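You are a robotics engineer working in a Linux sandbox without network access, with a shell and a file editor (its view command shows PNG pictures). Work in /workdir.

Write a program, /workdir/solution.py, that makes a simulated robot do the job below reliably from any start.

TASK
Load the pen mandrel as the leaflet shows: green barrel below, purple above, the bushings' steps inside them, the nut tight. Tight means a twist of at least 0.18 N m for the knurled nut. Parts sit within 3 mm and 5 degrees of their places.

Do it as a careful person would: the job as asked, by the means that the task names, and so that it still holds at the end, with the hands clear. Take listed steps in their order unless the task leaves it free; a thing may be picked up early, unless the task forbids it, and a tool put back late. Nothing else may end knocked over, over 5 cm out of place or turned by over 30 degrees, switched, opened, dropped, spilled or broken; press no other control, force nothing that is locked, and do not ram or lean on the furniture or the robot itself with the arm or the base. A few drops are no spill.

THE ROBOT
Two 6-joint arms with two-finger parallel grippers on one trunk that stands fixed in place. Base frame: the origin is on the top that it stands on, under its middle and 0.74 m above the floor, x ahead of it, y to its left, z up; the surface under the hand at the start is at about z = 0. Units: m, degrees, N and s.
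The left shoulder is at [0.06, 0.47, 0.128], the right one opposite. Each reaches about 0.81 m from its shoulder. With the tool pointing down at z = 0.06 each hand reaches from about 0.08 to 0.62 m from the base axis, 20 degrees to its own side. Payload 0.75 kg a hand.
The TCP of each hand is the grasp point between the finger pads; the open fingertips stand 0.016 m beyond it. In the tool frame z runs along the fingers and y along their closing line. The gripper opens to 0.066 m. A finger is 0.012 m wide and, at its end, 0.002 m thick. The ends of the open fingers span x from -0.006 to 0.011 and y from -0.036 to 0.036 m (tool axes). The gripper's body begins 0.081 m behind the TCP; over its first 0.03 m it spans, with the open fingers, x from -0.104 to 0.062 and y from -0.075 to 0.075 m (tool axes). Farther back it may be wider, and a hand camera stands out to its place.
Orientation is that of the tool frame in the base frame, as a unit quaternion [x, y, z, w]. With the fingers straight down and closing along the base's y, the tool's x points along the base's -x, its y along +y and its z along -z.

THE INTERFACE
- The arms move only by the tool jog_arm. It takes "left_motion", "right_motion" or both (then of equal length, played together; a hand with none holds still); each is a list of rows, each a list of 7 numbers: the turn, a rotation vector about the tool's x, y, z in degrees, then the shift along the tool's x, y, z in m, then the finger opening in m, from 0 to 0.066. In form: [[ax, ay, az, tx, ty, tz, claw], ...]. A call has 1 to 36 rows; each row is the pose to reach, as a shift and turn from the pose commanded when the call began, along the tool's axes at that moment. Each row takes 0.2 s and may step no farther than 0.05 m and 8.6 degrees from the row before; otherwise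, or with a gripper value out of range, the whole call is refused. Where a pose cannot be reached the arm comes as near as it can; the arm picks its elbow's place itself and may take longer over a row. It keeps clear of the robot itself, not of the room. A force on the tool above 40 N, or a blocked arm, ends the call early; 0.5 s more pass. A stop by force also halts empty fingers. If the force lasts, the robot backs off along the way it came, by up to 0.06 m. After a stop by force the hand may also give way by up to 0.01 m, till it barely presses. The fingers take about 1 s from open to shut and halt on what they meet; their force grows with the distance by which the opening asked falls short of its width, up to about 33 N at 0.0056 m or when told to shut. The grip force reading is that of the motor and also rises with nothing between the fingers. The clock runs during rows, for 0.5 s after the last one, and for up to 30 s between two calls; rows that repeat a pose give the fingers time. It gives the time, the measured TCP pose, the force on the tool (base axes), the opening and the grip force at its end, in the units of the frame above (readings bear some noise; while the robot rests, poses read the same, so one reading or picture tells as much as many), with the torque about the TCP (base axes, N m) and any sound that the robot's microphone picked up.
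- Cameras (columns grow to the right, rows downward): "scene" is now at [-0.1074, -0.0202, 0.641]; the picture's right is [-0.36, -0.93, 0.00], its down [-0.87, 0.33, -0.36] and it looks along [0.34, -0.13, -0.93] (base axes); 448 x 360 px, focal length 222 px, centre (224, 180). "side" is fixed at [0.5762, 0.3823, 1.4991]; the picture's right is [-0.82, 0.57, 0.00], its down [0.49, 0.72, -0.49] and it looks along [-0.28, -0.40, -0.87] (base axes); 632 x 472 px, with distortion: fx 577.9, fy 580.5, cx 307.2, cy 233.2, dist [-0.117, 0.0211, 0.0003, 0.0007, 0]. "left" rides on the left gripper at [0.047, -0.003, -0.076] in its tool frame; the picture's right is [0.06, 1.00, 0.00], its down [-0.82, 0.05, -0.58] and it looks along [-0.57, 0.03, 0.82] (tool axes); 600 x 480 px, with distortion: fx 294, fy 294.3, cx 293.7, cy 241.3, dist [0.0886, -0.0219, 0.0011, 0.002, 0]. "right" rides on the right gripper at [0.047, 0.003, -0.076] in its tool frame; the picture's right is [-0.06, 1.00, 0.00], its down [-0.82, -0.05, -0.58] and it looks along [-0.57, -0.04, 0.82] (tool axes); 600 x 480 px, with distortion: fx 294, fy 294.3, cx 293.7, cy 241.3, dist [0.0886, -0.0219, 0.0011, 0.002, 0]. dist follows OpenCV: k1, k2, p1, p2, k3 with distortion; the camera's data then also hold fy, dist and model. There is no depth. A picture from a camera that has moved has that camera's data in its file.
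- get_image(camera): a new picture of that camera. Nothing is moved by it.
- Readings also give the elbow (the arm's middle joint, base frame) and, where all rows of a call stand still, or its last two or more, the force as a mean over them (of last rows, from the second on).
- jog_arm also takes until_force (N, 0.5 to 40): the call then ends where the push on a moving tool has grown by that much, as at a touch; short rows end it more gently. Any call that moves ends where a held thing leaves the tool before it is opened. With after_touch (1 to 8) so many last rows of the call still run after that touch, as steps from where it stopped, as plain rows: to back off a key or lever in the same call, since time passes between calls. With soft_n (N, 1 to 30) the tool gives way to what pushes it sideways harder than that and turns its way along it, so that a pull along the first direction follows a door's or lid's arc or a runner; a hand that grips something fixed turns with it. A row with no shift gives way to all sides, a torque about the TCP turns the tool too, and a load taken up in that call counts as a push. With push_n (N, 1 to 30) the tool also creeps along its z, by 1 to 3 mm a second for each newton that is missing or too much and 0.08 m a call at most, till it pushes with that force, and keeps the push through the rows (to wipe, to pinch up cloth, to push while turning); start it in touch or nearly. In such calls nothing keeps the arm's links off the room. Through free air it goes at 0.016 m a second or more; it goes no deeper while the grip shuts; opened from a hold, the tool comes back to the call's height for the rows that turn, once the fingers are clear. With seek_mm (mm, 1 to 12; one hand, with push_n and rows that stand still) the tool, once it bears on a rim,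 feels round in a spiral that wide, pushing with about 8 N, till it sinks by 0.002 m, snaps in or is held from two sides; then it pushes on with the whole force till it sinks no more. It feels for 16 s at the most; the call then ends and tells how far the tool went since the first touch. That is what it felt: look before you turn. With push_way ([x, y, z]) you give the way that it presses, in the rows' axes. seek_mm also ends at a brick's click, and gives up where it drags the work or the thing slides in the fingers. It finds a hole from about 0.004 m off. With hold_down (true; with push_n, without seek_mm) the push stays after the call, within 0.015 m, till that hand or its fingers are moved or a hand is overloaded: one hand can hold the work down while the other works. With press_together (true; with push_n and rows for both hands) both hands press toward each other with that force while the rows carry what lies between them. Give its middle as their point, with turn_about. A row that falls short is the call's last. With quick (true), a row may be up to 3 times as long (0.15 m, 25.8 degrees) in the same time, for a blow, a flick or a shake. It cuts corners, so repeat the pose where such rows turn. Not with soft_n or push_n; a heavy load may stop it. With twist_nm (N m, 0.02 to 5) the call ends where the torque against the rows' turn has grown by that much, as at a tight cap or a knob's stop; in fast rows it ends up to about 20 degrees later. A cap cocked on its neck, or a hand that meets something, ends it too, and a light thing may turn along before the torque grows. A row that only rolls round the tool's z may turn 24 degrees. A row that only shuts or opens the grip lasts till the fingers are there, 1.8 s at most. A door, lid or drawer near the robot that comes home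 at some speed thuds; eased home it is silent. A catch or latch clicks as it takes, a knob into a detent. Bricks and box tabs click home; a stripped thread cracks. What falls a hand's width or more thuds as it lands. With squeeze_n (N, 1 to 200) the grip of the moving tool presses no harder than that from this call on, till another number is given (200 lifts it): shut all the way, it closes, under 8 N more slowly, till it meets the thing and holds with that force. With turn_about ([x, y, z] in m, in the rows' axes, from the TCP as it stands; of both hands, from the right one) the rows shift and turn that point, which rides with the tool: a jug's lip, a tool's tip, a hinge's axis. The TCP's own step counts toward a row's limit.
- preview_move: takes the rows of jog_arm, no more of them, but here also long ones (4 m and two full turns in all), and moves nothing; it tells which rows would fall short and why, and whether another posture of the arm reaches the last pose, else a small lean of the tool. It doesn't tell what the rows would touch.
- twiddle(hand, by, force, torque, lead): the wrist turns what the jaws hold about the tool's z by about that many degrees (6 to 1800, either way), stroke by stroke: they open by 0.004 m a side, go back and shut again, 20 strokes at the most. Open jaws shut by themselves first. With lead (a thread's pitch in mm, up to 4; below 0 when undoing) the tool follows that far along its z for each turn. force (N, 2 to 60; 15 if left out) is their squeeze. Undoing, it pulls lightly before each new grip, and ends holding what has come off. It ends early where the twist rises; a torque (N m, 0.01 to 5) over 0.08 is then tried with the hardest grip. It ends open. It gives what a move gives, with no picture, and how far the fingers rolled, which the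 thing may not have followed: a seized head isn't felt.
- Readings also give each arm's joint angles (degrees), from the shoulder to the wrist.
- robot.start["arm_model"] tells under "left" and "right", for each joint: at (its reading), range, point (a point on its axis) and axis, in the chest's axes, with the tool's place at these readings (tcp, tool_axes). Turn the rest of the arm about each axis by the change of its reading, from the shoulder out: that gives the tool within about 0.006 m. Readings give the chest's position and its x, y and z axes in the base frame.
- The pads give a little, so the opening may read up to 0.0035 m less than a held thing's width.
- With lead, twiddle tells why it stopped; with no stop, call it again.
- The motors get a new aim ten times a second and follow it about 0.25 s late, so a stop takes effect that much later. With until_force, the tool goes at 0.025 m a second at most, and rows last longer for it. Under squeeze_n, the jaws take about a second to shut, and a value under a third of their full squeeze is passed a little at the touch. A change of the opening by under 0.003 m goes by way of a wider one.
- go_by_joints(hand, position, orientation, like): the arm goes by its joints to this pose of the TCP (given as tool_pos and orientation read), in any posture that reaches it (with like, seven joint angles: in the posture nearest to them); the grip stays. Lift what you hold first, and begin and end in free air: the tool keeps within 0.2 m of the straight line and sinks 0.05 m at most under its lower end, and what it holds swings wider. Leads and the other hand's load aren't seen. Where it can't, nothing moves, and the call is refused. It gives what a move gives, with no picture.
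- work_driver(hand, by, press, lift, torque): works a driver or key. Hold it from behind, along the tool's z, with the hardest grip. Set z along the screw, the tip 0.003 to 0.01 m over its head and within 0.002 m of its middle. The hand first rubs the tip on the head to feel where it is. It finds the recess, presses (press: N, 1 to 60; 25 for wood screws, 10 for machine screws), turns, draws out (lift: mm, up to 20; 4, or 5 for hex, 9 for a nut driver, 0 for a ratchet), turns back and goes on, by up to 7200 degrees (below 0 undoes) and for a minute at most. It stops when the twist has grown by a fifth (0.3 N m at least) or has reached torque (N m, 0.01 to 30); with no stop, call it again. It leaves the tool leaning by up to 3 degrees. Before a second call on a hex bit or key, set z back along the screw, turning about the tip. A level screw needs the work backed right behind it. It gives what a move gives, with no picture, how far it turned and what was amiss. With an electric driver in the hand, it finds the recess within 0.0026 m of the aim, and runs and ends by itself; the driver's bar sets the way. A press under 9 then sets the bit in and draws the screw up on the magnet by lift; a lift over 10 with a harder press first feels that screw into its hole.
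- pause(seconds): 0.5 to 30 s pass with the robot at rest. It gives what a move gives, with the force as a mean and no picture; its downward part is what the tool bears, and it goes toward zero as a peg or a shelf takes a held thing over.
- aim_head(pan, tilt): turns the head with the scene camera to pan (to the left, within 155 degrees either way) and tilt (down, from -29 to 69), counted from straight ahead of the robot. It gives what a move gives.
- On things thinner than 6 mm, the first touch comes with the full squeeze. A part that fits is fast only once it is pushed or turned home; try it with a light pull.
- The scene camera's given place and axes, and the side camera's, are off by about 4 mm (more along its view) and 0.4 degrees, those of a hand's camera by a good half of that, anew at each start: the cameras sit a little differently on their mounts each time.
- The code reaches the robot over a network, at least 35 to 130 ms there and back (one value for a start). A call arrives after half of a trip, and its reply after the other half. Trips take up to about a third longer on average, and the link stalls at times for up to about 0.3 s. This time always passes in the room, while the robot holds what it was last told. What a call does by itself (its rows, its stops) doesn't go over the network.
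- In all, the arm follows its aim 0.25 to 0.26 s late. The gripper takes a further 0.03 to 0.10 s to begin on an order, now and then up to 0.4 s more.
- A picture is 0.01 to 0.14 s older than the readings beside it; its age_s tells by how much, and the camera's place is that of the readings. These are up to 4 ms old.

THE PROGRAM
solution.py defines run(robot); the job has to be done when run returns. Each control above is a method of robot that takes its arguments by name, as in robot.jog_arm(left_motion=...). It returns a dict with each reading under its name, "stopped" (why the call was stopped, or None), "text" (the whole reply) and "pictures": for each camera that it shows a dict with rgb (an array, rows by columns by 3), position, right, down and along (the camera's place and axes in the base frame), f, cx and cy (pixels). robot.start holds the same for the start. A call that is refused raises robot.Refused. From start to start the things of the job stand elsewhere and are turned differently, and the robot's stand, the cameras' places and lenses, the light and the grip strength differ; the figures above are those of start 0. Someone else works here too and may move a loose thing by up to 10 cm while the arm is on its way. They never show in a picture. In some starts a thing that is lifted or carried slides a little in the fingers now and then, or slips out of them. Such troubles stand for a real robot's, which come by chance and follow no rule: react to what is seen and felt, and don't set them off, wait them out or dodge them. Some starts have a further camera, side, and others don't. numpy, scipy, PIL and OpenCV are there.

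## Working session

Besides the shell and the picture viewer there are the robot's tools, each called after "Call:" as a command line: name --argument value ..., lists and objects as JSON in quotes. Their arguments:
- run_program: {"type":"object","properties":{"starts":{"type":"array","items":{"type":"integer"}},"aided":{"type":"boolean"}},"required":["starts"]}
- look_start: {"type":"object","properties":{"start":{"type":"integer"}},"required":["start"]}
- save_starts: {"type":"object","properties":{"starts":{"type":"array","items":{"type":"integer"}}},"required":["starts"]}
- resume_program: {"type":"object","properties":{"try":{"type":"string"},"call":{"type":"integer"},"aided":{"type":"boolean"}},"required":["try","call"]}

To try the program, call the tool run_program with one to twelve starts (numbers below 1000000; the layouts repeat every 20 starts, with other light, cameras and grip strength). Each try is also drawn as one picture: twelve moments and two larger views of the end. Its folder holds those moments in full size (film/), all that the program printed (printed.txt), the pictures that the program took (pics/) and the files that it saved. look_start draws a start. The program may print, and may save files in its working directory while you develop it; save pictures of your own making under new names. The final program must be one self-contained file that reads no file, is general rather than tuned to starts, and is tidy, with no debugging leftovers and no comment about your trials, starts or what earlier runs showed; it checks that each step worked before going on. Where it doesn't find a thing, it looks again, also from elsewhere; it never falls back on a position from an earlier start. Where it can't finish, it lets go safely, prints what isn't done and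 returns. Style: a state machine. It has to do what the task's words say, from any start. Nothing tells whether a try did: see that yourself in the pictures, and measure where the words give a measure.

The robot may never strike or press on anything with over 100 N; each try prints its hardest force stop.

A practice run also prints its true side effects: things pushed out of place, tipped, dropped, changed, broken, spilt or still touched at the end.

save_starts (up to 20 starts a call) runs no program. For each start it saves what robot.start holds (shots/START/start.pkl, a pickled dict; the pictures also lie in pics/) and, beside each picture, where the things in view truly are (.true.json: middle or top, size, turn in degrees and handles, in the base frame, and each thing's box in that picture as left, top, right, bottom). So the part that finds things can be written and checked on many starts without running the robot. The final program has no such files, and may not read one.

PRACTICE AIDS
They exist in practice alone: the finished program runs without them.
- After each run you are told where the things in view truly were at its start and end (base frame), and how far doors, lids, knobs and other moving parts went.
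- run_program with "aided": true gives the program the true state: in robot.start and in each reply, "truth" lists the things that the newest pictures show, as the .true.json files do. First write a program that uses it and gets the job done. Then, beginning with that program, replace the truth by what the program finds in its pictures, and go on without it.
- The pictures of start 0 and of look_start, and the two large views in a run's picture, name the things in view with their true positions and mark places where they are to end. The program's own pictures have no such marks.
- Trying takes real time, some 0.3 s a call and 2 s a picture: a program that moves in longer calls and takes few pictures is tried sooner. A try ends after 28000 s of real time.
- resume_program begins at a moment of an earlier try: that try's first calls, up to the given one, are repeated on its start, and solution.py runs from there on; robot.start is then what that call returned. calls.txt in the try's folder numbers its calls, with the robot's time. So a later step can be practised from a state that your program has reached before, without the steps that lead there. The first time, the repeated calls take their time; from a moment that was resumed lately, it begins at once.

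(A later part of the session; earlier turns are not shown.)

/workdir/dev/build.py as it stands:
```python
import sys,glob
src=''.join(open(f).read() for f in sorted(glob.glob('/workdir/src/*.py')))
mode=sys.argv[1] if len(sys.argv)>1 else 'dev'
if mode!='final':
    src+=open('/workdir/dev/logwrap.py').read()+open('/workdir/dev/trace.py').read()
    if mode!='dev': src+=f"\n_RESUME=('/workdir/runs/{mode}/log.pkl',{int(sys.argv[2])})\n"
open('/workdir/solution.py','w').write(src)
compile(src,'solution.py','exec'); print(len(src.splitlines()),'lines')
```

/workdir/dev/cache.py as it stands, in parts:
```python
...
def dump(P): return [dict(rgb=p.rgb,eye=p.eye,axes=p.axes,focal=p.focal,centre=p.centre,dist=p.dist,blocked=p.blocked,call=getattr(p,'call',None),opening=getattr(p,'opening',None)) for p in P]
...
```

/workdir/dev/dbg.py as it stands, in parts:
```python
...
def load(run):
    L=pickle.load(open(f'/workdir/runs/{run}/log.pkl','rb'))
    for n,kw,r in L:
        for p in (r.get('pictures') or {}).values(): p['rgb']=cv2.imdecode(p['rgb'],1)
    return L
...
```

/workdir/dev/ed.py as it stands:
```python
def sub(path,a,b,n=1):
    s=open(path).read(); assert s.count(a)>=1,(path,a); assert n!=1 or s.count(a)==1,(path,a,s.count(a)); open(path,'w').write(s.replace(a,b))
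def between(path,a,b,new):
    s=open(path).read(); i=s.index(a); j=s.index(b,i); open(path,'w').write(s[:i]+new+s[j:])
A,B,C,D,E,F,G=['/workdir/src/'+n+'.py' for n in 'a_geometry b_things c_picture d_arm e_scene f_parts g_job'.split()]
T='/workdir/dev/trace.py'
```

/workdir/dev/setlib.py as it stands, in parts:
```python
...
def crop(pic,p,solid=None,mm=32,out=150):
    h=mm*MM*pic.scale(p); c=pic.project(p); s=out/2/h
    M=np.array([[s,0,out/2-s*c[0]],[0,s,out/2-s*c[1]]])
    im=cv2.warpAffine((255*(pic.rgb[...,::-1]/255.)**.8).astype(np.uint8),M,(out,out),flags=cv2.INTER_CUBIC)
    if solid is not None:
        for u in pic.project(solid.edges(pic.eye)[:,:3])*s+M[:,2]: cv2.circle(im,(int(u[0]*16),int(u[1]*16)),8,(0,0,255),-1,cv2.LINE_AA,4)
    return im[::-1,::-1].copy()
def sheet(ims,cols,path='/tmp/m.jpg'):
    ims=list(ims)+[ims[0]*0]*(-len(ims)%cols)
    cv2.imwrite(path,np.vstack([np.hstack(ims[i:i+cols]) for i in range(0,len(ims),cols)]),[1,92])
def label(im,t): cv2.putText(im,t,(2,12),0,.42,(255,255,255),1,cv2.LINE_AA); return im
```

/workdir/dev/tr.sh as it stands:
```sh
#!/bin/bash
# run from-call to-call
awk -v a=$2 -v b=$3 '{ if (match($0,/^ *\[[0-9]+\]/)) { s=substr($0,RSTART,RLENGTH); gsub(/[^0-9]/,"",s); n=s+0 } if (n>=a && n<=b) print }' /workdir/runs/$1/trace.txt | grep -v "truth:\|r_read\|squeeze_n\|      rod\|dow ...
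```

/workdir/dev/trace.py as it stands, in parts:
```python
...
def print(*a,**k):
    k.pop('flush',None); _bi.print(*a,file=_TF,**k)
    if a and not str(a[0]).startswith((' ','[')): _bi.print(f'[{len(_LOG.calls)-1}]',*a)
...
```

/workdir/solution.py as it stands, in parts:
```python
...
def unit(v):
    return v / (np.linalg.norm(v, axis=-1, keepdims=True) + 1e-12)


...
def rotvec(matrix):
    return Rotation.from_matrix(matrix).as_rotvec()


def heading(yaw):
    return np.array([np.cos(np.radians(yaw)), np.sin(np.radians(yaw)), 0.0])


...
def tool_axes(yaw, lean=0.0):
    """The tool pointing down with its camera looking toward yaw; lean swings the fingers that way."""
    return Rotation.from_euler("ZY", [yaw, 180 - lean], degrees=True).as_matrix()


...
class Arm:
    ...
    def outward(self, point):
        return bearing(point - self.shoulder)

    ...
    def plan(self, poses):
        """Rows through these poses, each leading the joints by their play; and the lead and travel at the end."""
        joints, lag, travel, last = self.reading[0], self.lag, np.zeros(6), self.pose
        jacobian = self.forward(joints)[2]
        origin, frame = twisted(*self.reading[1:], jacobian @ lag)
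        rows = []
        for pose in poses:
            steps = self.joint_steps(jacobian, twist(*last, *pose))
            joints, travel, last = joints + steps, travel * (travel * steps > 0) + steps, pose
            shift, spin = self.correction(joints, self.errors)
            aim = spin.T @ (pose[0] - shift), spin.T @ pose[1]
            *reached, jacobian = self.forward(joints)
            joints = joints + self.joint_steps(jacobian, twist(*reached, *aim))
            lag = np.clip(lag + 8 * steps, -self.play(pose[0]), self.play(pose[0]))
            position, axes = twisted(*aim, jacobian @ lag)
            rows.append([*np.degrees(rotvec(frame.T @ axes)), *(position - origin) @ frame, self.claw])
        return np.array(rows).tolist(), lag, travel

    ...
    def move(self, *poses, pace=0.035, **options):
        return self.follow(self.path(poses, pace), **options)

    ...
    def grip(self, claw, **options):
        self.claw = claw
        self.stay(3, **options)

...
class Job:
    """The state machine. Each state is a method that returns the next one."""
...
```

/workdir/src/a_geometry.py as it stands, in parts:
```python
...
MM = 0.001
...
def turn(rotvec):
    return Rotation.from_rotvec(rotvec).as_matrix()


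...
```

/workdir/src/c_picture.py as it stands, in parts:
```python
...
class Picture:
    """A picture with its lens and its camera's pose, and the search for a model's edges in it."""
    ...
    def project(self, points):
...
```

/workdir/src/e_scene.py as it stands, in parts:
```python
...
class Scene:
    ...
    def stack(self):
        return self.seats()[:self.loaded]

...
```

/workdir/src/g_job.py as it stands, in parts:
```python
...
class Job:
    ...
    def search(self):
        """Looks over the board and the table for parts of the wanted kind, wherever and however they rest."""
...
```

```bash
cd /workdir/dev; cat kin.py land.py; python land.py 030 | tail -80; for s in 218 219 220 221 222 223; do echo == $s; cat ../runs/032_start$s/printed.txt | cut -c1-200 | head -40; done
```

```text
import numpy as np, pickle
from scipy.spatial.transform import Rotation as Rot
from scipy.optimize import least_squares
np.set_printoptions(precision=4, suppress=True, linewidth=200)
S=pickle.load(open('/workdir/shots/0/start.pkl','rb'))
CH=np.array([0,0,0.1282])
def fk(q,side='right',pts=False):
    m=S['arm_model'][side]
    R=np.eye(3); t=np.zeros(3); P=[]
    for i in range(7):
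        a=np.array(m['axis'][i]); p=np.array(m['point'][i])
        P.append(R@p+t+CH)
        if np.linalg.norm(a)<.5: continue
        Ri=Rot.from_rotvec(a/np.linalg.norm(a)*np.radians(q[i]-m['at'][i])).as_matrix()
        t=t+R@(p-Ri@p); R=R@Ri
    tcp=R@np.array(m['tcp'])+t+CH; TR=R@np.array(m['tool_axes']).T
    return (tcp,TR,P) if pts else (tcp,TR)
def ik(p,R,q0,side='right'):
    m=S['arm_model'][side]; idx=[0,1,3,4,5,6]
    lo=np.array([m['range'][i][0] for i in idx]); hi=np.array([m['range'][i][1] for i in idx])
    def f(x):
        q=np.zeros(7); q[idx]=x
        a,B=fk(q,side)
        return np.r_[(a-p)*1000,Rot.from_matrix(B@R.T).as_rotvec()*200]
    r=least_squares(f,np.clip(np.array(q0,float)[idx],lo+.1,hi-.1),bounds=(lo,hi))
    q=np.zeros(7); q[idx]=r.x
    return q,np.linalg.norm(r.fun)
def tool_R(yaw, tilt, roll=0):
    R0=np.array([[-1,0,0],[0,1,0],[0,0,-1.]])
    return Rot.from_euler('z',yaw,degrees=True).as_matrix()@Rot.from_euler('y',-tilt,degrees=True).as_matrix()@R0@Rot.from_euler('z',roll,degrees=True).as_matrix()
if __name__=='__main__':
    T={'rod':(0.2,-0.23),'spA':(0.165,-0.34),'ebA':(0.165,-0.4),'green':(0.235,-0.37),'nut':(0.2,-0.46),'spB':(0.165,-0.12),'ebB':(0.165,-0.06),'dbl':(0.165,0),'purple':(0.235,-0.09)}
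    for n,(x,y) in T.items():
        yaw=np.degrees(np.arctan2(y+.47,x-.06))
        for z in ([0.05,0.15,0.26] if n=='rod' else [0.03]):
            out=[]
            for tilt in (0,20,30,45,60,75):
                q,e=ik(np.array([x,y,z]),tool_R(yaw,tilt),[yaw,-10,0,110,0,60,0])
                out.append(f"{tilt}:[{q[1]:.0f},{q[3]:.0f},{q[5]:.0f}]"+('' if e<1 else f' X{e:.0f}'))
            print(n,z,f'yaw{yaw:.0f}',' '.join(out))
import sys,glob,pickle,numpy as np
for d in sorted(glob.glob(f'/workdir/runs/{sys.argv[1]}_start*')):
    L=pickle.load(open(d+'/log.pkl','rb'))
    last=max(k for k,(n,kw,r) in enumerate(L) if 'squeeze_n' in kw)
    seen={}
    for n,kw,r in L[last+5:]:
        if n!='get_image': continue
        for t in r.get('truth') or []:
            if any(w in t['name'] for w in('spacer','bushing','barrel','nut')):
                key=[k for k in seen if k[0]==t['name'] and np.linalg.norm(np.array(k[1])-t['centre'])<.012]
                seen[key[0] if key else (t['name'],tuple(t['centre']))]=t
    print(d[-3:],len(seen),'; '.join(f"{t['name'][:3]} {t['centre']} t{t.get('tilt')}" for t in sorted(seen.values(),key=lambda t:t['centre'][1])))
200 8 knu [0.217, -0.44, 0.027] t90; gre [0.267, -0.347, 0.024] t90; end [0.211, -0.334, 0.022] t90; bla [0.188, -0.324, 0.023] t90; dou [0.095, -0.134, 0.008] t90; pur [0.264, -0.118, 0.024] t90; end [0.166, -0.066, 0.034] t180; bla [0.263, -0.046, 0.023] t90
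201 8 knu [0.256, -0.425, 0.023] t180; gre [0.253, -0.338, 0.024] t90; end [0.222, -0.314, 0.022] t90; bla [0.234, -0.295, 0.026] t0; bla [0.104, -0.227, 0.009] t90; pur [0.292, -0.19, 0.018] t60; end [0.157, -0.1, 0.022] t90; dou [0.11, -0.069, 0.014] t141
202 8 knu [0.307, -0.451, 0.013] t90; end [0.222, -0.385, 0.025] t180; gre [0.311, -0.362, 0.027] t180; bla [0.166, -0.34, 0.024] t0; pur [0.204, -0.136, 0.024] t90; bla [0.216, -0.078, 0.023] t90; dou [0.124, -0.074, 0.022] t90; end [0.233, -0.012, 0.022] t90
203 8 knu [0.22, -0.478, 0.027] t90; gre [0.2, -0.35, 0.024] t90; bla [0.161, -0.342, 0.028] t34; end [0.319, -0.273, 0.008] t90; bla [0.221, -0.094, 0.023] t90; pur [0.333, -0.079, 0.01] t90; end [0.163, -0.066, 0.034] t180; dou [0.124, 0.013, 0.022] t90
204 8 knu [0.217, -0.462, 0.023] t0; end [0.303, -0.416, 0.008] t90; gre [0.228, -0.335, 0.024] t90; bla [0.319, -0.286, 0.009] t90; dou [0.152, -0.153, 0.022] t90; pur [0.251, -0.135, 0.024] t90; bla [0.165, -0.121, 0.024] t0; end [0.161, -0.084, 0.025] t180
205 8 knu [0.213, -0.463, 0.023] t0; gre [0.32, -0.346, 0.01] t90; bla [0.165, -0.339, 0.024] t0; end [0.217, -0.317, 0.022] t90; end [0.192, -0.111, 0.022] t90; pur [0.195, -0.09, 0.024] t90; dou [0.092, 0.047, 0.008] t90; bla [0.143, 0.092, 0.01] t0
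206 8 knu [0.222, -0.459, 0.023] t0; gre [0.212, -0.321, 0.024] t88; end [0.262, -0.311, 0.022] t90; bla [0.164, -0.293, 0.025] t90; end [0.204, -0.153, 0.022] t90; pur [0.24, -0.137, 0.024] t90; bla [0.155, -0.086, 0.024] t180; dou [0.096, -0.039, 0.008] t90
207 8 knu [0.269, -0.46, 0.023] t180; gre [0.264, -0.384, 0.024] t90; end [0.19, -0.37, 0.022] t90; bla [0.198, -0.342, 0.023] t90; pur [0.221, -0.149, 0.036] t0; bla [0.173, -0.137, 0.024] t0; end [0.178, -0.097, 0.022] t90; dou [0.098, -0.068, 0.008] t90
== 218
[217] TEST drop lower end bushing
[386] there is no room to turn the lower end bushing
[389] there is no room to turn the lower end bushing
[390] the lower end bushing cannot be set up
[397] Not done: lower end bushing, green barrel, double bushing, purple barrel, upper end bushing, black spacer, knurled nut
== 219
[237] TEST drop lower end bushing
[494] TEST drop purple barrel
[660] TEST drop upper end bushing
[796] no upper end bushing is to be had
[943] what was taken for the upper end bushing is not there
[943] no upper end bushing is to be had
[1094] no upper end bushing is to be had
[1252] no upper end bushing is to be had
[1417] what was taken for the upper end bushing is not there
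[1417] no upper end bushing is to be had
[1419] Not done: upper end bushing, black spacer, knurled nut
== 220
[47] TEST drop black spacer
[195] what was taken for the black spacer is out of reach
[390] TEST drop lower end bushing
[547] what was taken for the lower end bushing is out of reach
[566] there is no room to turn the lower end bushing
[569] there is no room to turn the lower end bushing
[570] the lower end bushing cannot be set up
[578] Not done: lower end bushing, green barrel, double bushing, purple barrel, upper end bushing, black spacer, knurled nut
== 221
[42] TEST drop black spacer
[221] what was taken for the black spacer is out of reach
[411] TEST drop green barrel
[663] TEST drop purple barrel
[894] what was taken for the black spacer is not there
[894] no black spacer is to be had
[1070] what was taken for the black spacer is out of reach
[1076] what was taken for the black spacer is out of reach
[1080] what was taken for the black spacer is not there
[1080] no black spacer is to be had
[1263] what was taken for the black spacer is out of reach
[1267] what was taken for the black spacer is not there
[1280] what was taken for the black spacer is not there
[1280] no black spacer is to be had
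[1457] what was taken for the black spacer is out of reach
[1461] what was taken for the black spacer is not there
[1461] no black spacer is to be had
[1637] what was taken for the black spacer is out of reach
[1641] what was taken for the black spacer is out of reach
[1641] no black spacer is to be had
[1827] what was taken for the black spacer is out of reach
[1835] what was taken for the black spacer is out of reach
[1863] the black spacer is not between the fingers
[1866] Not done: black spacer, knurled nut
== 222
[54] TEST drop black spacer
[518] TEST drop purple barrel
[698] the hand did not get where it was sent
[730] TEST drop upper end bushing
[929] TEST drop black spacer
[1097] the black spacer does not find the rod's tip
[1103] the black spacer does not find the rod's tip
[1120] TEST OK
== 223
[232] TEST drop green barrel
[347] what was taken for the green barrel is out of reach
[347] no green barrel is to be had
[464] what was taken for the green barrel is out of reach
[464] no green barrel is to be had
[584] what was taken for the green barrel is out of reach
[584] what was taken for the green barrel is out of reach
[584] no green barrel is to be had
[699] what was taken for the green barrel is out of reach
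[699] no green barrel is to be had
[705] the hand did not get where it was sent
[707] Not done: green barrel, double bushing, purple barrel, upper end bushing, black spacer, knurled nut
```

```bash
cd /workdir/dev; ./tr.sh 032_start218 340 392; cat > /tmp/q.py <<'E'
import pickle,sys,numpy as np
L=pickle.load(open(f'/workdir/runs/{sys.argv[1]}/log.pkl','rb'))
for k in range(int(sys.argv[2]),int(sys.argv[3])+1):
    n,kw,r=L[k]
    if n=='preview_move': print(k,n,len(kw['right_motion']),r.get('text',r)[:330].replace('\n',' | '))
    elif n=='jog_arm': print(k,n,len(kw['right_motion']),r.get('right_tool_pos'),r.get('right_joint angles'),[a[:200] for a in r['text'].split('\n') if 'reach' in a])
    else: print(k,n)
E
python /tmp/q.py 032_start218 374 386; python /tmp/q.py 032_start220 556 562
```

```text
[373] t=341.3 choose lower end bushing
[373] t=341.3 approach lower end bushing
      gap 5.9      hold swing -90 lean -16 edge -0.5 LIES 114
      locate_fallen 0.63 by [-0.7  0.4 -0. ]
[377] t=365.6 line_up lower end bushing
      gap 5.9      hold swing -90 lean -16 edge -0.5 LIES 113
[378] t=365.6 pick_up lower end bushing
      settle True [ 0.4 -0.  -0.2  0.3 -0.2  1.1]
      locate_fallen 0.62 by [0. 0. 0.]
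      settle True [-0.1  0.2  0.3  0.1 -0.3 -0.3]
[384] t=372.4 carry lower end bushing
[384] t=372.4 lay_out lower end bushing
there is no room to turn the lower end bushing
[386] t=372.4 recover lower end bushing
[386] t=372.4 get_clear lower end bushing
[387] t=376.0 carry lower end bushing
[387] t=376.0 lay_out lower end bushing
there is no room to turn the lower end bushing
[389] t=376.0 recover lower end bushing
[389] t=376.0 get_clear lower end bushing
[390] t=377.4 carry lower end bushing
[390] t=377.4 lay_out lower end bushing
the lower end bushing cannot be set up
[390] t=377.4 give_up lower end bushing
[390] t=377.4 put_down lower end bushing
      settle True [ 0.1 -0.1 -0.2  0.9  1.   0.2]
374 preview_move 25 every row is in reach
375 jog_arm 30 [0.2154, -0.3392, 0.2891] [40.6, -27.1, 0.0, 104.3, -0.5, 104.5, -6.0] []
376 jog_arm 25 [0.2216, -0.3415, 0.0797] [54.6, -22.4, 0.0, 143.9, -19.4, 59.5, -87.9] []
377 get_image
378 preview_move 24 every row is in reach
379 jog_arm 5 [0.2175, -0.3421, 0.0412] [55.7, -16.6, 0.0, 148.5, -22.2, 50.5, -82.7] []
380 get_image
381 jog_arm 1 [0.2149, -0.3408, 0.0315] [56.0, -15.1, 0.0, 149.6, -22.6, 47.6, -81.3] []
382 jog_arm 1 [0.2163, -0.3413, 0.0306] [56.2, -14.9, 0.0, 149.7, -23.4, 47.4, -79.9] []
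383 jog_arm 3 [0.2168, -0.3422, 0.0305] [56.1, -14.8, 0.0, 149.8, -23.7, 47.5, -80.0] []
384 jog_arm 5 [0.2172, -0.3411, 0.0493] [55.9, -18.2, 0.0, 147.8, -21.6, 52.2, -83.1] []
385 preview_move 26 right hand would fall short: row 19 (row 19: joint 6 at its end (1 is at the shoulder); short by 0.035 m and 217.0 degrees; another posture of the arm reaches the last pose)
386 preview_move 26 right hand would fall short: row 19 (row 19: joint 6 at its end (1 is at the shoulder); short by 0.038 m and 220.0 degrees; another posture of the arm reaches the last pose)
556 preview_move 27 right hand would fall short: row 16, 17, 18, 19, 20, 21, 22, 23, 24, 25, 26, 27 (row 16: joint 6 at its end (1 is at the shoulder); short by 0.002 m and 164.0 degrees; another posture of the arm reaches the last pose)
557 preview_move 27 right hand would fall short: row 16, 17, 18, 19, 20, 21, 22, 23, 24, 25, 26, 27 (row 16: joint 6 at its end (1 is at the shoulder); short by 0.002 m and 164.0 degrees; another posture of the arm reaches the last pose)
558 preview_move 27 right hand would fall short: row 16, 17, 18, 19, 20, 21, 22, 23, 24, 25, 26, 27 (row 16: joint 6 at its end (1 is at the shoulder); short by 0.002 m and 164.0 degrees; another posture of the arm reaches the last pose)
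559 preview_move 30 every row is in reach
560 jog_arm 5 [0.2541, -0.3099, 0.0449] [36.4, 1.5, 0.0, 127.4, 4.4, 65.6, -166.7] []
561 get_image
562 jog_arm 1 [0.2497, -0.3121, 0.0346] [36.4, 1.7, 0.0, 129.7, 4.8, 62.4, -166.7] []
```

```bash
cd /workdir/dev; ./tr.sh 032_start220 150 200; python /tmp/q.py 032_start220 180 195 | cut -c1-260; ./tr.sh 032_start221 170 223;  python /tmp/q.py 032_start221 200 221 | cut -c1-260
```

```text
[191] t=247.2 choose black spacer
[191] t=247.2 approach black spacer
      gap 0.1      NO HOLD swing 0 lean 40 edge -3.6 LIES -38
what was taken for the black spacer is out of reach
[195] t=247.2 choose black spacer
[195] t=247.2 approach black spacer
      gap 17.0      hold swing -6 lean 0 edge 0.0 
      locate black spacer 0.77 by [-0.1 -0.3  0.4]
[199] t=281.0 line_up black spacer
      gap 17.3      hold swing -6 lean 0 edge 0.0 
[200] t=281.0 pick_up black spacer
      settle True [0.  0.2 0.1 1.4 0.  0.6]
      locate black spacer 0.67 by [ 0.1 -0.1  0.4]
      settle True [-0.  -0.2  0.1  0.6 -0.3  0.4]
180 preview_move 14 every row is in reach
181 preview_move 14 every row is in reach
182 preview_move 3 every row is in reach
183 jog_arm 9 [0.165, -0.1188, 0.0927] [72.9, 6.9, 0.0, 108.0, 0.9, 65.3, -51.1] []
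184 get_image
185 preview_move 20 every row is in reach
186 preview_move 20 every row is in reach
187 jog_arm 30 [0.1638, -0.1177, 0.288] [73.1, 2.6, 0.0, 75.3, 0.9, 101.9, -80.0] []
188 jog_arm 11 [0.1609, -0.1271, 0.0873] [72.9, 5.9, 0.0, 110.5, 1.4, 64.0, -107.1] []
189 get_image
190 preview_move 25 right hand would fall short: row 17, 18, 19, 20, 21, 22, 23, 24, 25 (row 17: joint 6 at its end (1 is at the shoulder); short by 0.002 m and 112.0 degrees; another posture of the arm reaches the last pose)
191 preview_move 22 right hand would fall short: row 17, 18, 19, 20, 21, 22 (row 17: joint 6 at its end (1 is at the shoulder); short by 0.002 m and 121.0 degrees; another posture of the arm reaches the last pose)
192 preview_move 28 right hand would fall short: row 27, 28 (row 27: the arm would meet the robot's body; short by 0.011 m and 0.0 degrees; no clear posture reaches the last pose from here; it does with the tool turned by [-13.0, 1.0, -8.0] degrees about the b
193 preview_move 22 right hand would fall short: row 16, 17, 18, 19, 20, 21, 22 (row 16: joint 6 at its end (1 is at the shoulder); short by 0.017 m and 121.0 degrees; no clear posture reaches the last pose from here; it does with the tool turned by [-12.0, 1.
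194 preview_move 28 right hand would fall short: row 27, 28 (row 27: the arm would meet the robot's body; short by 0.006 m and 0.0 degrees; no clear posture reaches the last pose from here; it does with the tool turned by [-13.0, 1.0, -8.0] degrees about the b
195 preview_move 22 right hand would fall short: row 16, 17, 18, 19, 20, 21, 22 (row 16: joint 6 at its end (1 is at the shoulder); short by 0.017 m and 121.0 degrees; no clear posture reaches the last pose from here; it does with the tool turned by [-12.0, 1.
[195] t=287.9 choose black spacer
[195] t=287.9 approach black spacer
      gap 1.1      NO HOLD swing -180 lean 40 edge 2.6 LIES 10
what was taken for the black spacer is out of reach
[221] t=287.9 choose black spacer
[221] t=287.9 approach black spacer
      gap 17.0      hold swing -6 lean 0 edge 0.0 
      locate black spacer 0.78 by [-0.2 -0.1  1.1]
200 preview_move 30 right hand would fall short: row 19, 20, 21, 22, 23, 24, 25, 26, 27, 28, 29, 30 (row 19: joint 6 at its end (1 is at the shoulder); short by 0.002 m and 100.0 degrees; no clear posture reaches the last pose from here; it does with the tool 
201 preview_move 30 right hand would fall short: row 19, 20, 21, 22, 23, 24, 25, 26, 27, 28, 29, 30 (row 19: joint 6 at its end (1 is at the shoulder); short by 0.002 m and 100.0 degrees; no clear posture reaches the last pose from here; it does with the tool 
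202 preview_move 21 right hand would fall short: row 21 (row 21: the arm would meet the robot's body; short by 0.011 m and 0.0 degrees; no clear posture reaches the last pose from here; it does with the tool turned by [-14.0, -3.0, -4.0] degrees about the base
203 preview_move 30 right hand would fall short: row 19, 20, 21, 22, 23, 24, 25, 26, 27, 28, 29, 30 (row 19: joint 6 at its end (1 is at the shoulder); short by 0.002 m and 100.0 degrees; no clear posture reaches the last pose from here; it does with the tool 
204 preview_move 21 right hand would fall short: row 20, 21 (row 20: the arm would meet the robot's body; short by 0.018 m and 0.0 degrees; no clear posture reaches the last pose from here; it does with the tool turned by [-26.0, 15.0, 2.0] degrees about the b
205 preview_move 30 right hand would fall short: row 19, 20, 21, 22, 23, 24, 25, 26, 27, 28, 29, 30 (row 19: joint 6 at its end (1 is at the shoulder); short by 0.002 m and 100.0 degrees; no clear posture reaches the last pose from here; it does with the tool 
206 preview_move 21 right hand would fall short: row 20, 21 (row 20: the arm would meet the robot's body; short by 0.018 m and 0.0 degrees; no clear posture reaches the last pose from here; it does with the tool turned by [-27.0, -3.0, -13.0] degrees about the
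207 preview_move 30 right hand would fall short: row 19, 20, 21, 22, 23, 24, 25, 26, 27, 28, 29, 30 (row 19: joint 6 at its end (1 is at the shoulder); short by 0.002 m and 100.0 degrees; another posture of the arm reaches the last pose)
208 preview_move 21 right hand would fall short: row 20, 21 (row 20: the arm would meet the robot's body; short by 0.018 m and 0.0 degrees; no clear posture reaches the last pose from here; it does with the tool turned by [-27.0, -3.0, -13.0] degrees about the
209 preview_move 30 right hand would fall short: row 19, 20, 21, 22, 23, 24, 25, 26, 27, 28, 29, 30 (row 19: joint 6 at its end (1 is at the shoulder); short by 0.002 m and 100.0 degrees; no clear posture reaches the last pose from here; it does with the tool 
210 preview_move 21 right hand would fall short: row 21 (row 21: the arm would meet the robot's body; short by 0.012 m and 0.0 degrees; no clear posture reaches the last pose from here; it does with the tool turned by [-14.0, -3.0, -4.0] degrees about the base
211 preview_move 30 right hand would fall short: row 19, 20, 21, 22, 23, 24, 25, 26, 27, 28, 29, 30 (row 19: joint 6 at its end (1 is at the shoulder); short by 0.002 m and 100.0 degrees; no clear posture reaches the last pose from here; it does with the tool 
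212 preview_move 21 right hand would fall short: row 21 (row 21: the arm would meet the robot's body; short by 0.014 m and 0.0 degrees; no clear posture reaches the last pose from here; it does with the tool turned by [-14.0, -3.0, -4.0] degrees about the base
213 preview_move 30 right hand would fall short: row 19, 20, 21, 22, 23, 24, 25, 26, 27, 28, 29, 30 (row 19: joint 6 at its end (1 is at the shoulder); short by 0.002 m and 100.0 degrees; no clear posture reaches the last pose from here; it does with the tool 
214 preview_move 30 right hand would fall short: row 19, 20, 21, 22, 23, 24, 25, 26, 27, 28, 29, 30 (row 19: joint 6 at its end (1 is at the shoulder); short by 0.002 m and 100.0 degrees; no clear posture reaches the last pose from here; it does with the tool 
215 preview_move 21 right hand would fall short: row 21 (row 21: the arm would meet the robot's body; short by 0.01 m and 0.0 degrees; no clear posture reaches the last pose from here; it does with the tool turned by [-14.0, -3.0, -4.0] degrees about the base 
216 preview_move 30 right hand would fall short: row 19, 20, 21, 22, 23, 24, 25, 26, 27, 28, 29, 30 (row 19: joint 6 at its end (1 is at the shoulder); short by 0.002 m and 100.0 degrees; no clear posture reaches the last pose from here; it does with the tool 
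217 preview_move 21 right hand would fall short: row 20, 21 (row 20: the arm would meet the robot's body; short by 0.018 m and 0.0 degrees; no clear posture reaches the last pose from here; it does with the tool turned by [-27.0, -3.0, -13.0] degrees about the
218 preview_move 30 right hand would fall short: row 19, 20, 21, 22, 23, 24, 25, 26, 27, 28, 29, 30 (row 19: joint 6 at its end (1 is at the shoulder); short by 0.002 m and 100.0 degrees; no clear posture reaches the last pose from here; it does with the tool 
219 preview_move 21 right hand would fall short: row 20, 21 (row 20: the arm would meet the robot's body; short by 0.018 m and 0.0 degrees; no clear posture reaches the last pose from here; it does with the tool turned by [-27.0, -3.0, -13.0] degrees about the
220 preview_move 30 right hand would fall short: row 19, 20, 21, 22, 23, 24, 25, 26, 27, 28, 29, 30 (row 19: joint 6 at its end (1 is at the shoulder); short by 0.002 m and 100.0 degrees; another posture of the arm reaches the last pose)
221 preview_move 21 right hand would fall short: row 20, 21 (row 20: the arm would meet the robot's body; short by 0.018 m and 0.0 degrees; no clear posture reaches the last pose from here; it does with the tool turned by [-27.0, -3.0, -13.0] degrees about the
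```

```bash
cd /workdir; ls runs/032_start222/ | grep -v "^ov" ; ls runs/032_start222/film; python -c "
from PIL import Image
import glob
for f in sorted(glob.glob('runs/032_start222/film/*'))[:3]+glob.glob('runs/032_start222/*.png'): print(f,Image.open(f).size)"; cat dev/mont.py; ls runs/002_start0/pics | head -30
```

```text
calls.txt
film
film.png
log.pkl
pics
printed.txt
solution.py
trace.txt
00_0s.png
01_32s.png
02_88s.png
03_129s.png
04_218s.png
05_322s.png
06_444s.png
07_617s.png
08_857s.png
09_1011s.png
10_1183s.png
11_1362s.png
runs/032_start222/film/00_0s.png (640, 400)
runs/032_start222/film/01_32s.png (640, 400)
runs/032_start222/film/02_88s.png (640, 400)
runs/032_start222/film.png (1280, 1000)
import sys,cv2,numpy as np
def mont(files,out,cols=3,scale=1.0,rot=False,label=True):
    ims=[]
    for f in files:
        im=cv2.imread(f) if isinstance(f,str) else f
        if rot: im=im[::-1,::-1].copy()
        im=cv2.resize(im,None,fx=scale,fy=scale,interpolation=cv2.INTER_CUBIC if scale>1 else cv2.INTER_AREA)
        if label and isinstance(f,str): cv2.putText(im,f.split('/')[-1][:-4],(3,14),0,0.5,(0,255,255),1)
        ims.append(im)
    H=max(i.shape[0] for i in ims);W=max(i.shape[1] for i in ims)
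    rows=(len(ims)+cols-1)//cols
    o=np.zeros((rows*H,cols*W,3),np.uint8)
    for k,i in enumerate(ims): o[k//cols*H:k//cols*H+i.shape[0],k%cols*W:k%cols*W+i.shape[1]]=i
    cv2.imwrite(out,o)
if __name__=='__main__':
    mont(sys.argv[5:],sys.argv[1],int(sys.argv[2]),float(sys.argv[3]),sys.argv[4]=='r')ls: cannot access 'runs/002_start0/pics': No such file or directory
```

View /workdir/runs/032_start222/film.png

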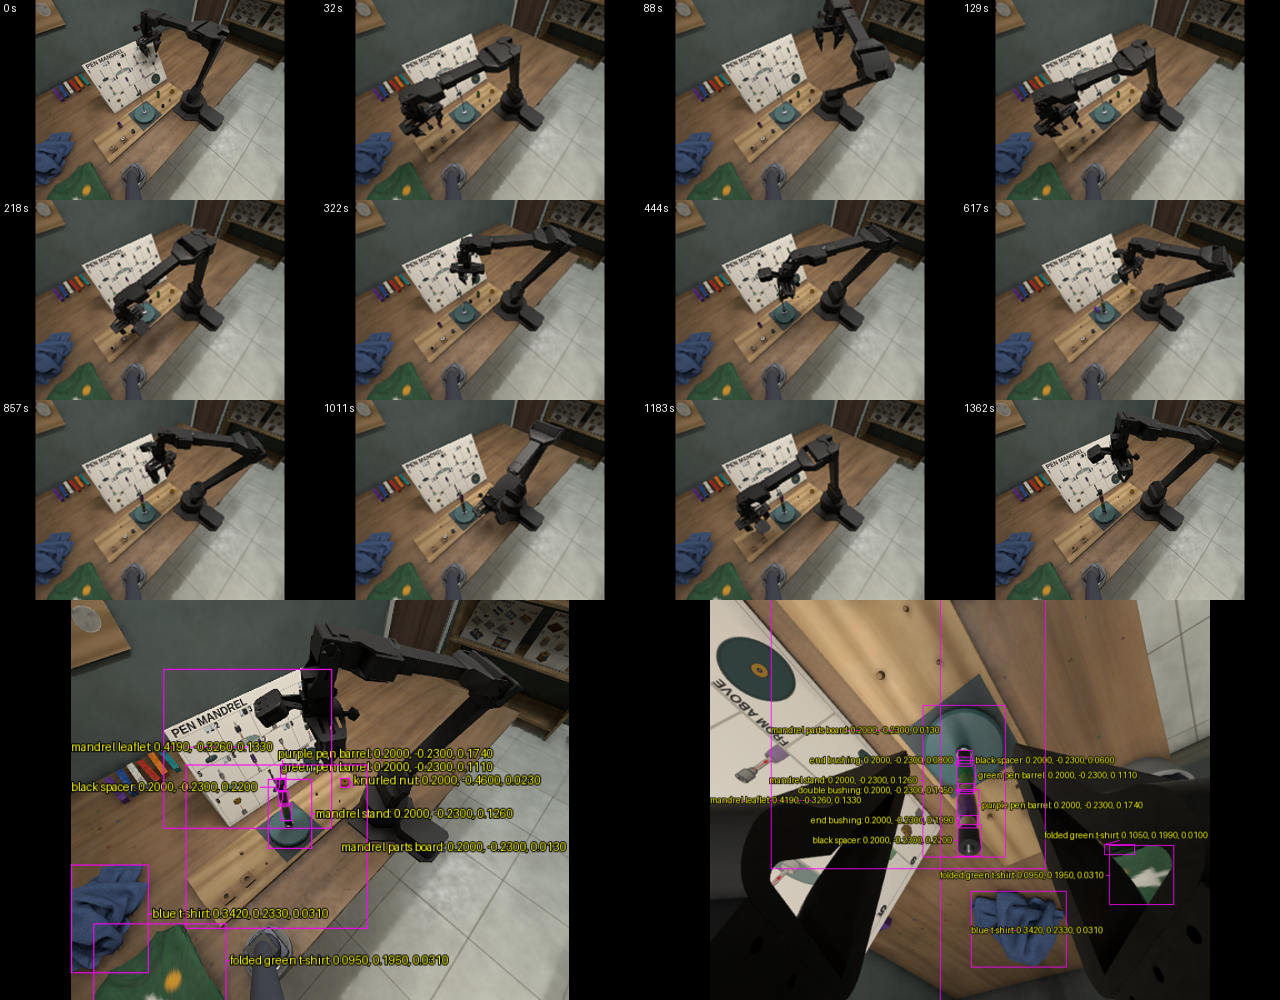

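View /workdir/start0/pics/000_scene.png

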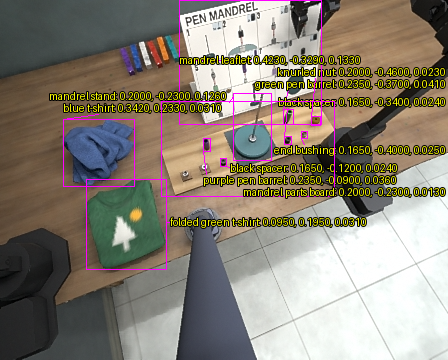

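```bash
cd /workdir/dev; cat > /tmp/p.py <<'E'
from ed import *
sub(D,'''        rows = []
        for pose in poses:
            steps =''','''        rows, turned = [], np.zeros(3)
        for pose in poses:
            steps =''')
sub(D,'''            rows.append([*np.degrees(rotvec(frame.T @ axes)), *(position - origin) @ frame, self.claw])
''','''            turned = rotvec_near(frame.T @ axes, turned)
            rows.append([*np.degrees(turned), *(position - origin) @ frame, self.claw])
''')
sub(A,'''def heading(yaw):''','''def rotvec_near(matrix, other):
    """A turn's rotation vector, taken the long way round if that is nearer to another one."""
    short = rotvec(matrix)
    return min(short, short - 2 * np.pi * unit(short), key=lambda way: np.linalg.norm(way - other))


def heading(yaw):''')
E
python /tmp/p.py 2>&1 || (cp /tmp/p.py p_tmp.py; python p_tmp.py; rm p_tmp.py); python build.py dev; cat >> ../solution.py <<'E'

def _hand(job):
    A=job.arm; out=[]
    job.robot.aim_head(pan=-40,tilt=45)
    p=np.array([.12,-.2,.33])
    for claw in (.066,.029):
      A.grip(claw)
      for lean in (0,35):
        for tw in (0,-50,-100,-150,-75,0,50,100,150,75,0):
            A.move((p,tool_axes(A.outward(p)+tw,lean*np.cos(np.radians(tw)))))
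            out.append((A.pose,A.opening,job.robot.get_image(camera='scene')['pictures']['scene']))
    _pickle.dump(out,open('hand.pkl','wb'))
Job.choose=_hand
E
```

```text
Traceback (most recent call last):
  File "/tmp/p.py", line 1, in <module>
    from ed import *
ModuleNotFoundError: No module named 'ed'
1957 lines
```

Call:
run_program --starts '[224]' --aided true

```text
start 224: the program ran to its end; ended at 184 s after 123 calls; force stops 0; side effects: none; picture: runs/033_start224/film.png
truly, at the start (base frame, m): black spacer middle [0.165, -0.12, 0.024], turned 90.0 degrees; green pen barrel middle [0.235, -0.37, 0.041], turned 90.0 degrees; purple pen barrel middle [0.235, -0.09, 0.036], turned 90.0 degrees; black spacer middle [0.165, -0.34, 0.024], turned 90.0 degrees; knurled nut middle [0.2, -0.46, 0.023], turned -90.0 degrees; mandrel leaflet middle [0.424, -0.329, 0.133], turned -98.0 degrees; blue t-shirt middle [0.342, 0.233, 0.031]; mandrel stand middle [0.2, -0.23, 0.126], turned -90.0 degrees; mandrel parts board middle [0.2, -0.23, 0.013], turned -90.0 degrees; folded green t-shirt middle [0.095, 0.195, 0.031], turned -89.0 degrees
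truly, at the end (base frame, m): black spacer middle [0.165, -0.12, 0.024], turned 90.0 degrees; double bushing middle [0.165, 0.0, 0.03], turned 90.0 degrees; purple pen barrel middle [0.235, -0.09, 0.036], turned 90.0 degrees; end bushing middle [0.165, -0.06, 0.027], turned 90.0 degrees; black spacer middle [0.165, -0.34, 0.024], turned 90.0 degrees; blue t-shirt middle [0.342, 0.233, 0.031]; mandrel stand middle [0.2, -0.23, 0.126], turned -90.0 degrees; mandrel parts board middle [0.2, -0.23, 0.013], turned -90.0 degrees; mandrel leaflet middle [0.424, -0.329, 0.133], turned -98.0 degrees; folded green t-shirt middle [0.095, 0.195, 0.031], turned -89.0 degrees; folded green t-shirt middle [0.105, 0.199, 0.01], turned -91.0 degrees
```

```bash
cd /workdir/dev; cat > h1.py <<'E'
from setlib import *
H=pickle.load(open('../runs/033_start224/hand.pkl','rb'))
g=np.stack(np.meshgrid(np.arange(-130,110,2),np.arange(-100,101,2),np.arange(-240,30,2),indexing='ij'),-1)*MM
ims=[]
for half in (H[:22],H[22:]):
    V=np.zeros(g.shape[:3]); 
    for (p,R),w,d in half:
        pic=Picture(d); dark=pic.rgb.max(axis=2)<np.percentile(pic.rgb.max(axis=2),50)*0.62
        dark&=(np.abs(pic.red-np.median(pic.red[dark]))<.2)
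        uv=np.clip(np.round(pic.project(p+g@R.T)),0,pic.size-1).astype(int)
        V+=dark[uv[...,1],uv[...,0]]
    V/=len(half)
    for z in (-10,-30,-50,-70,-85,-100,-115,-130,-150,-180):
        im=cv2.applyColorMap((np.clip((V[:,:,(z+240)//2]-.5)*2,0,1)*255).astype(np.uint8),cv2.COLORMAP_VIRIDIS)
        im=cv2.resize(im,None,fx=2,fy=2,interpolation=0)
        for x in range(-125,110,25): im[x+130,::4]=255
        for y in range(-100,101,25): im[::4,y+100]=255
        im[130,::2]=255; im[::2,100]=255
        ims.append(label(im,f'z{z}'))
sheet(ims,5)
ims=[]
for (p,R),w,d in H[:11]+H[33:42]:
    pic=Picture(d); ims.append(crop(pic,p-R[:,2]*.08,None,130,250)[::-1,::-1].copy())
sheet(ims,5,'/tmp/m2.jpg')
E
python h1.py
```

```text
(no output)
```

View /tmp/m.jpg

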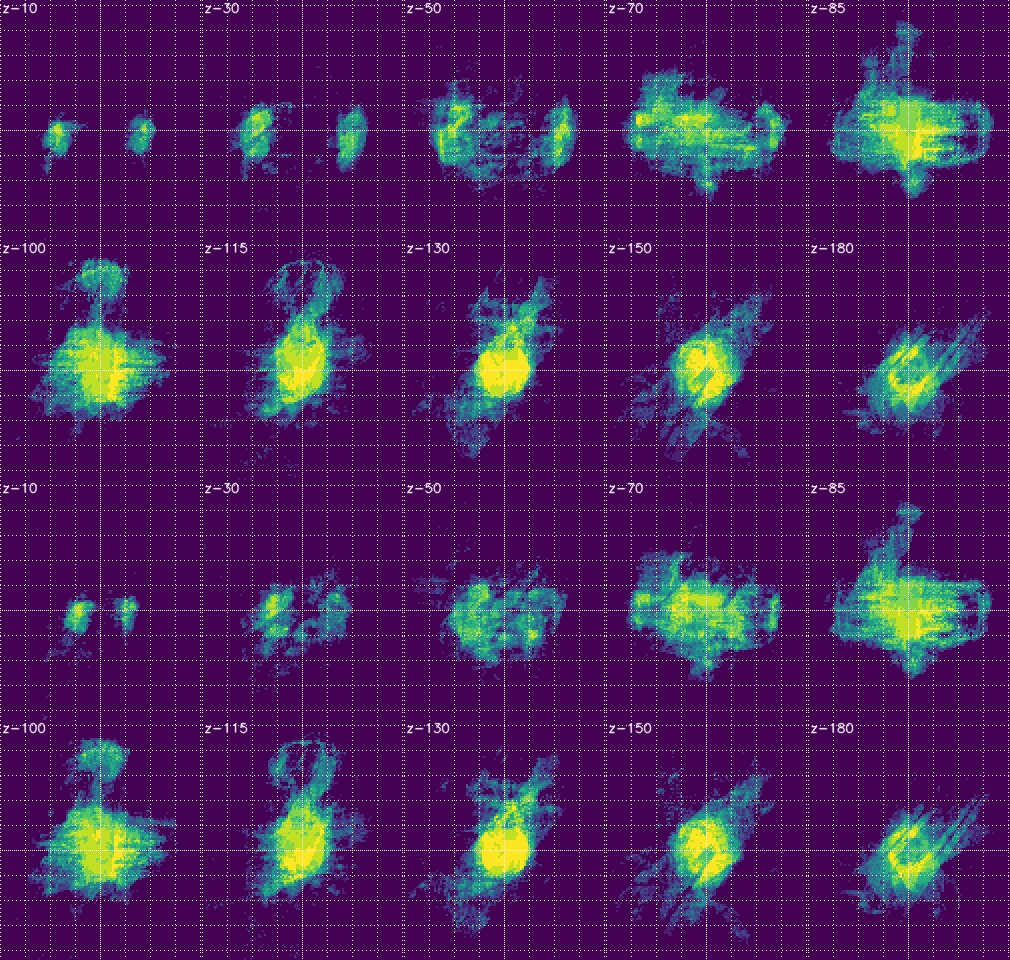

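View /tmp/m2.jpg

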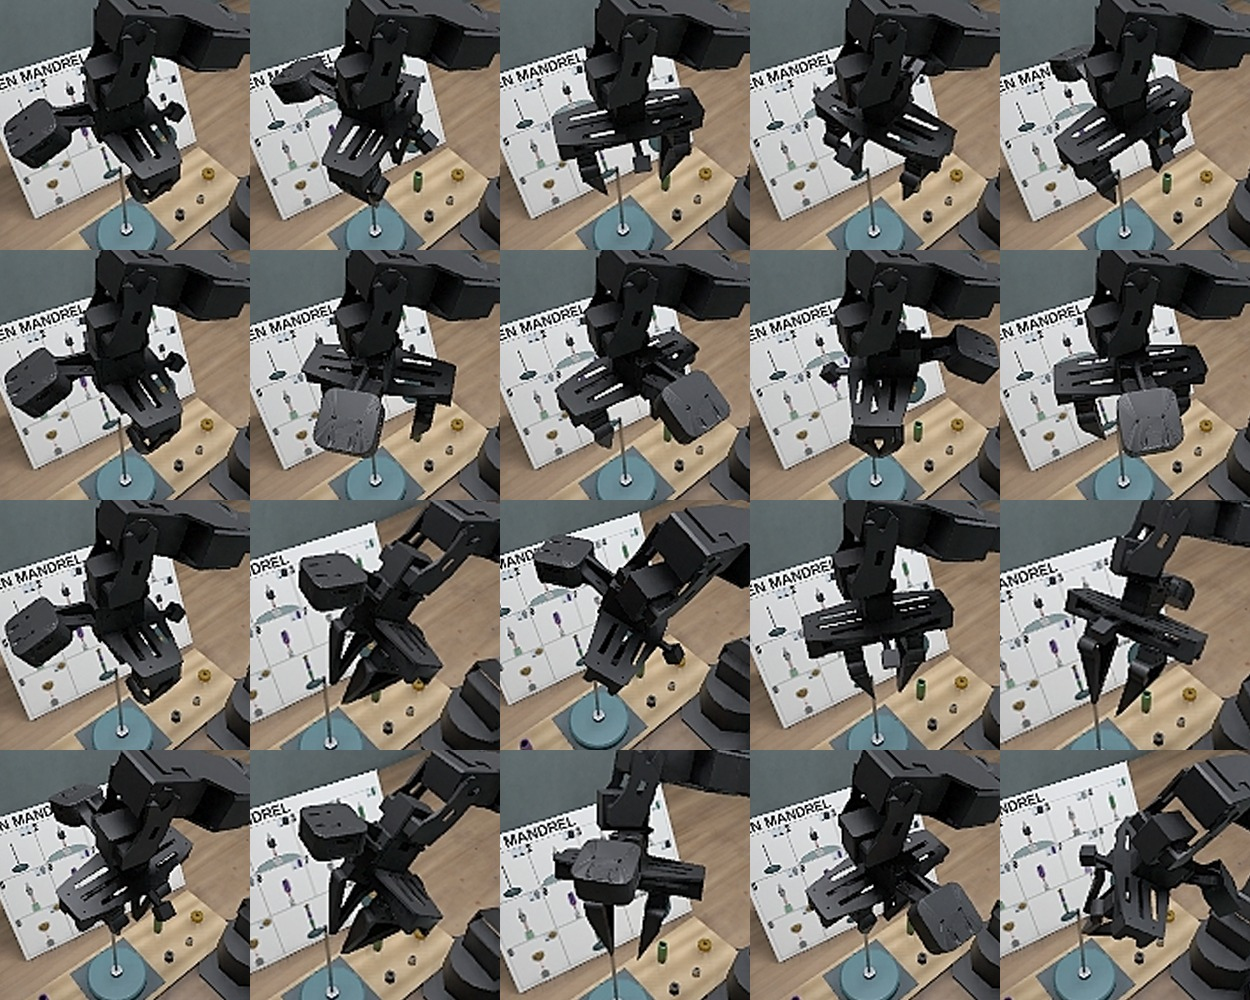

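```bash
cd /workdir/dev
cat > p.py <<'E'
from ed import *
between(D,'''        boxes = np.array([[-104''','''        low, high = boxes''','''        boxes = np.array([[-40, 40, 40, -270, -90], [-108, 0, 29, -140, -81], [-36, 36, 77, -95, -63],
                          [20, 72, 15, -95, -60], [-35, 30, jaw + 32, -81, -45], [-24, 20, jaw + 32, -45, -20],
                          [-15, 13, jaw + 20, -20, -2], [-8, 11, jaw + 13, -2, 7], [-4, 11, jaw + 7, 7, 16]]) * MM
''')
E
python p.py
cat > pv.py <<'E'
# collect preview verdicts on single final poses to fit a self-collision model
from setlib import *
from off import *
import re
out=[]
for r in sorted(glob.glob('/workdir/runs/03[12]_*')+glob.glob('/workdir/runs/028_*')):
    try: L=pickle.load(open(r+'/log.pkl','rb'))
    except: continue
    last=None
    for n,kw,rep in L:
        if 'right_tool_pos' in rep: last=rep
        if n=='preview_move' and 'text' in rep:
            row=np.array(kw['right_motion'][-1]); R0=Rotation.from_quat(last['right_orientation']).as_matrix()
            p=last['right_tool_pos']+R0@row[3:6]; R=R0@turn(np.radians(row[:3])); t=rep['text']
            m=re.search(r'\(row \d+: ([^;(]*)',t)
            out.append((p,R,'ok' if 'every row' in t else m.group(1) if m else t,row[6]))
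pickle.dump(out,open('/tmp/pv.pkl','wb'))
import collections; print(collections.Counter(o[2] for o in out))
E
python pv.py; python - <<'E'
import pickle,numpy as np
S=pickle.load(open('/workdir/shots/0/start.pkl','rb')); print(S['arm_model']['right'])
E
```

```text
Counter({"the arm would meet the robot's body": 3458, 'ok': 3403, 'joint 6 at its end ': 259, 'joint 5, 6 at its end ': 31, 'joint 5 at its end ': 16, "the arm can't take that pose from this posture": 7})
{'at': [0.14, -3.77, 0.0, 99.13, -0.13, 85.47, 0.14], 'range': [[-175.0, 175.0], [-104.0, 70.0], [0.0, 0.0], [2.0, 178.0], [-175.0, 175.0], [-105.0, 126.0], [-175.0, 175.0]], 'point': [[0.06, -0.47, -0.048], [0.06, -0.47, 0.0], [0.06, -0.47, 0.0], [0.0997, -0.4699, 0.3033], [0.2988, -0.4694, 0.2846], [0.3984, -0.4692, 0.2753], [0.3969, -0.4694, 0.1706]], 'axis': [[0.0, 0.0, 1.0], [-0.0024, 1.0, 0.0], [0.0, 0.0, 0.0], [-0.0024, 1.0, 0.0], [0.9956, 0.0024, -0.0934], [-0.0026, 1.0, -0.0023], [-0.0144, -0.0023, -0.9999]], 'slides': [False, False, False, False, False, False, False], 'tcp': [0.3956, -0.4697, 0.0756], 'tool_axes': [[-0.9999, 0.0008, 0.0136], [0.0007, 1.0, -0.0023], [-0.0136, -0.0023, -0.9999]]}
```

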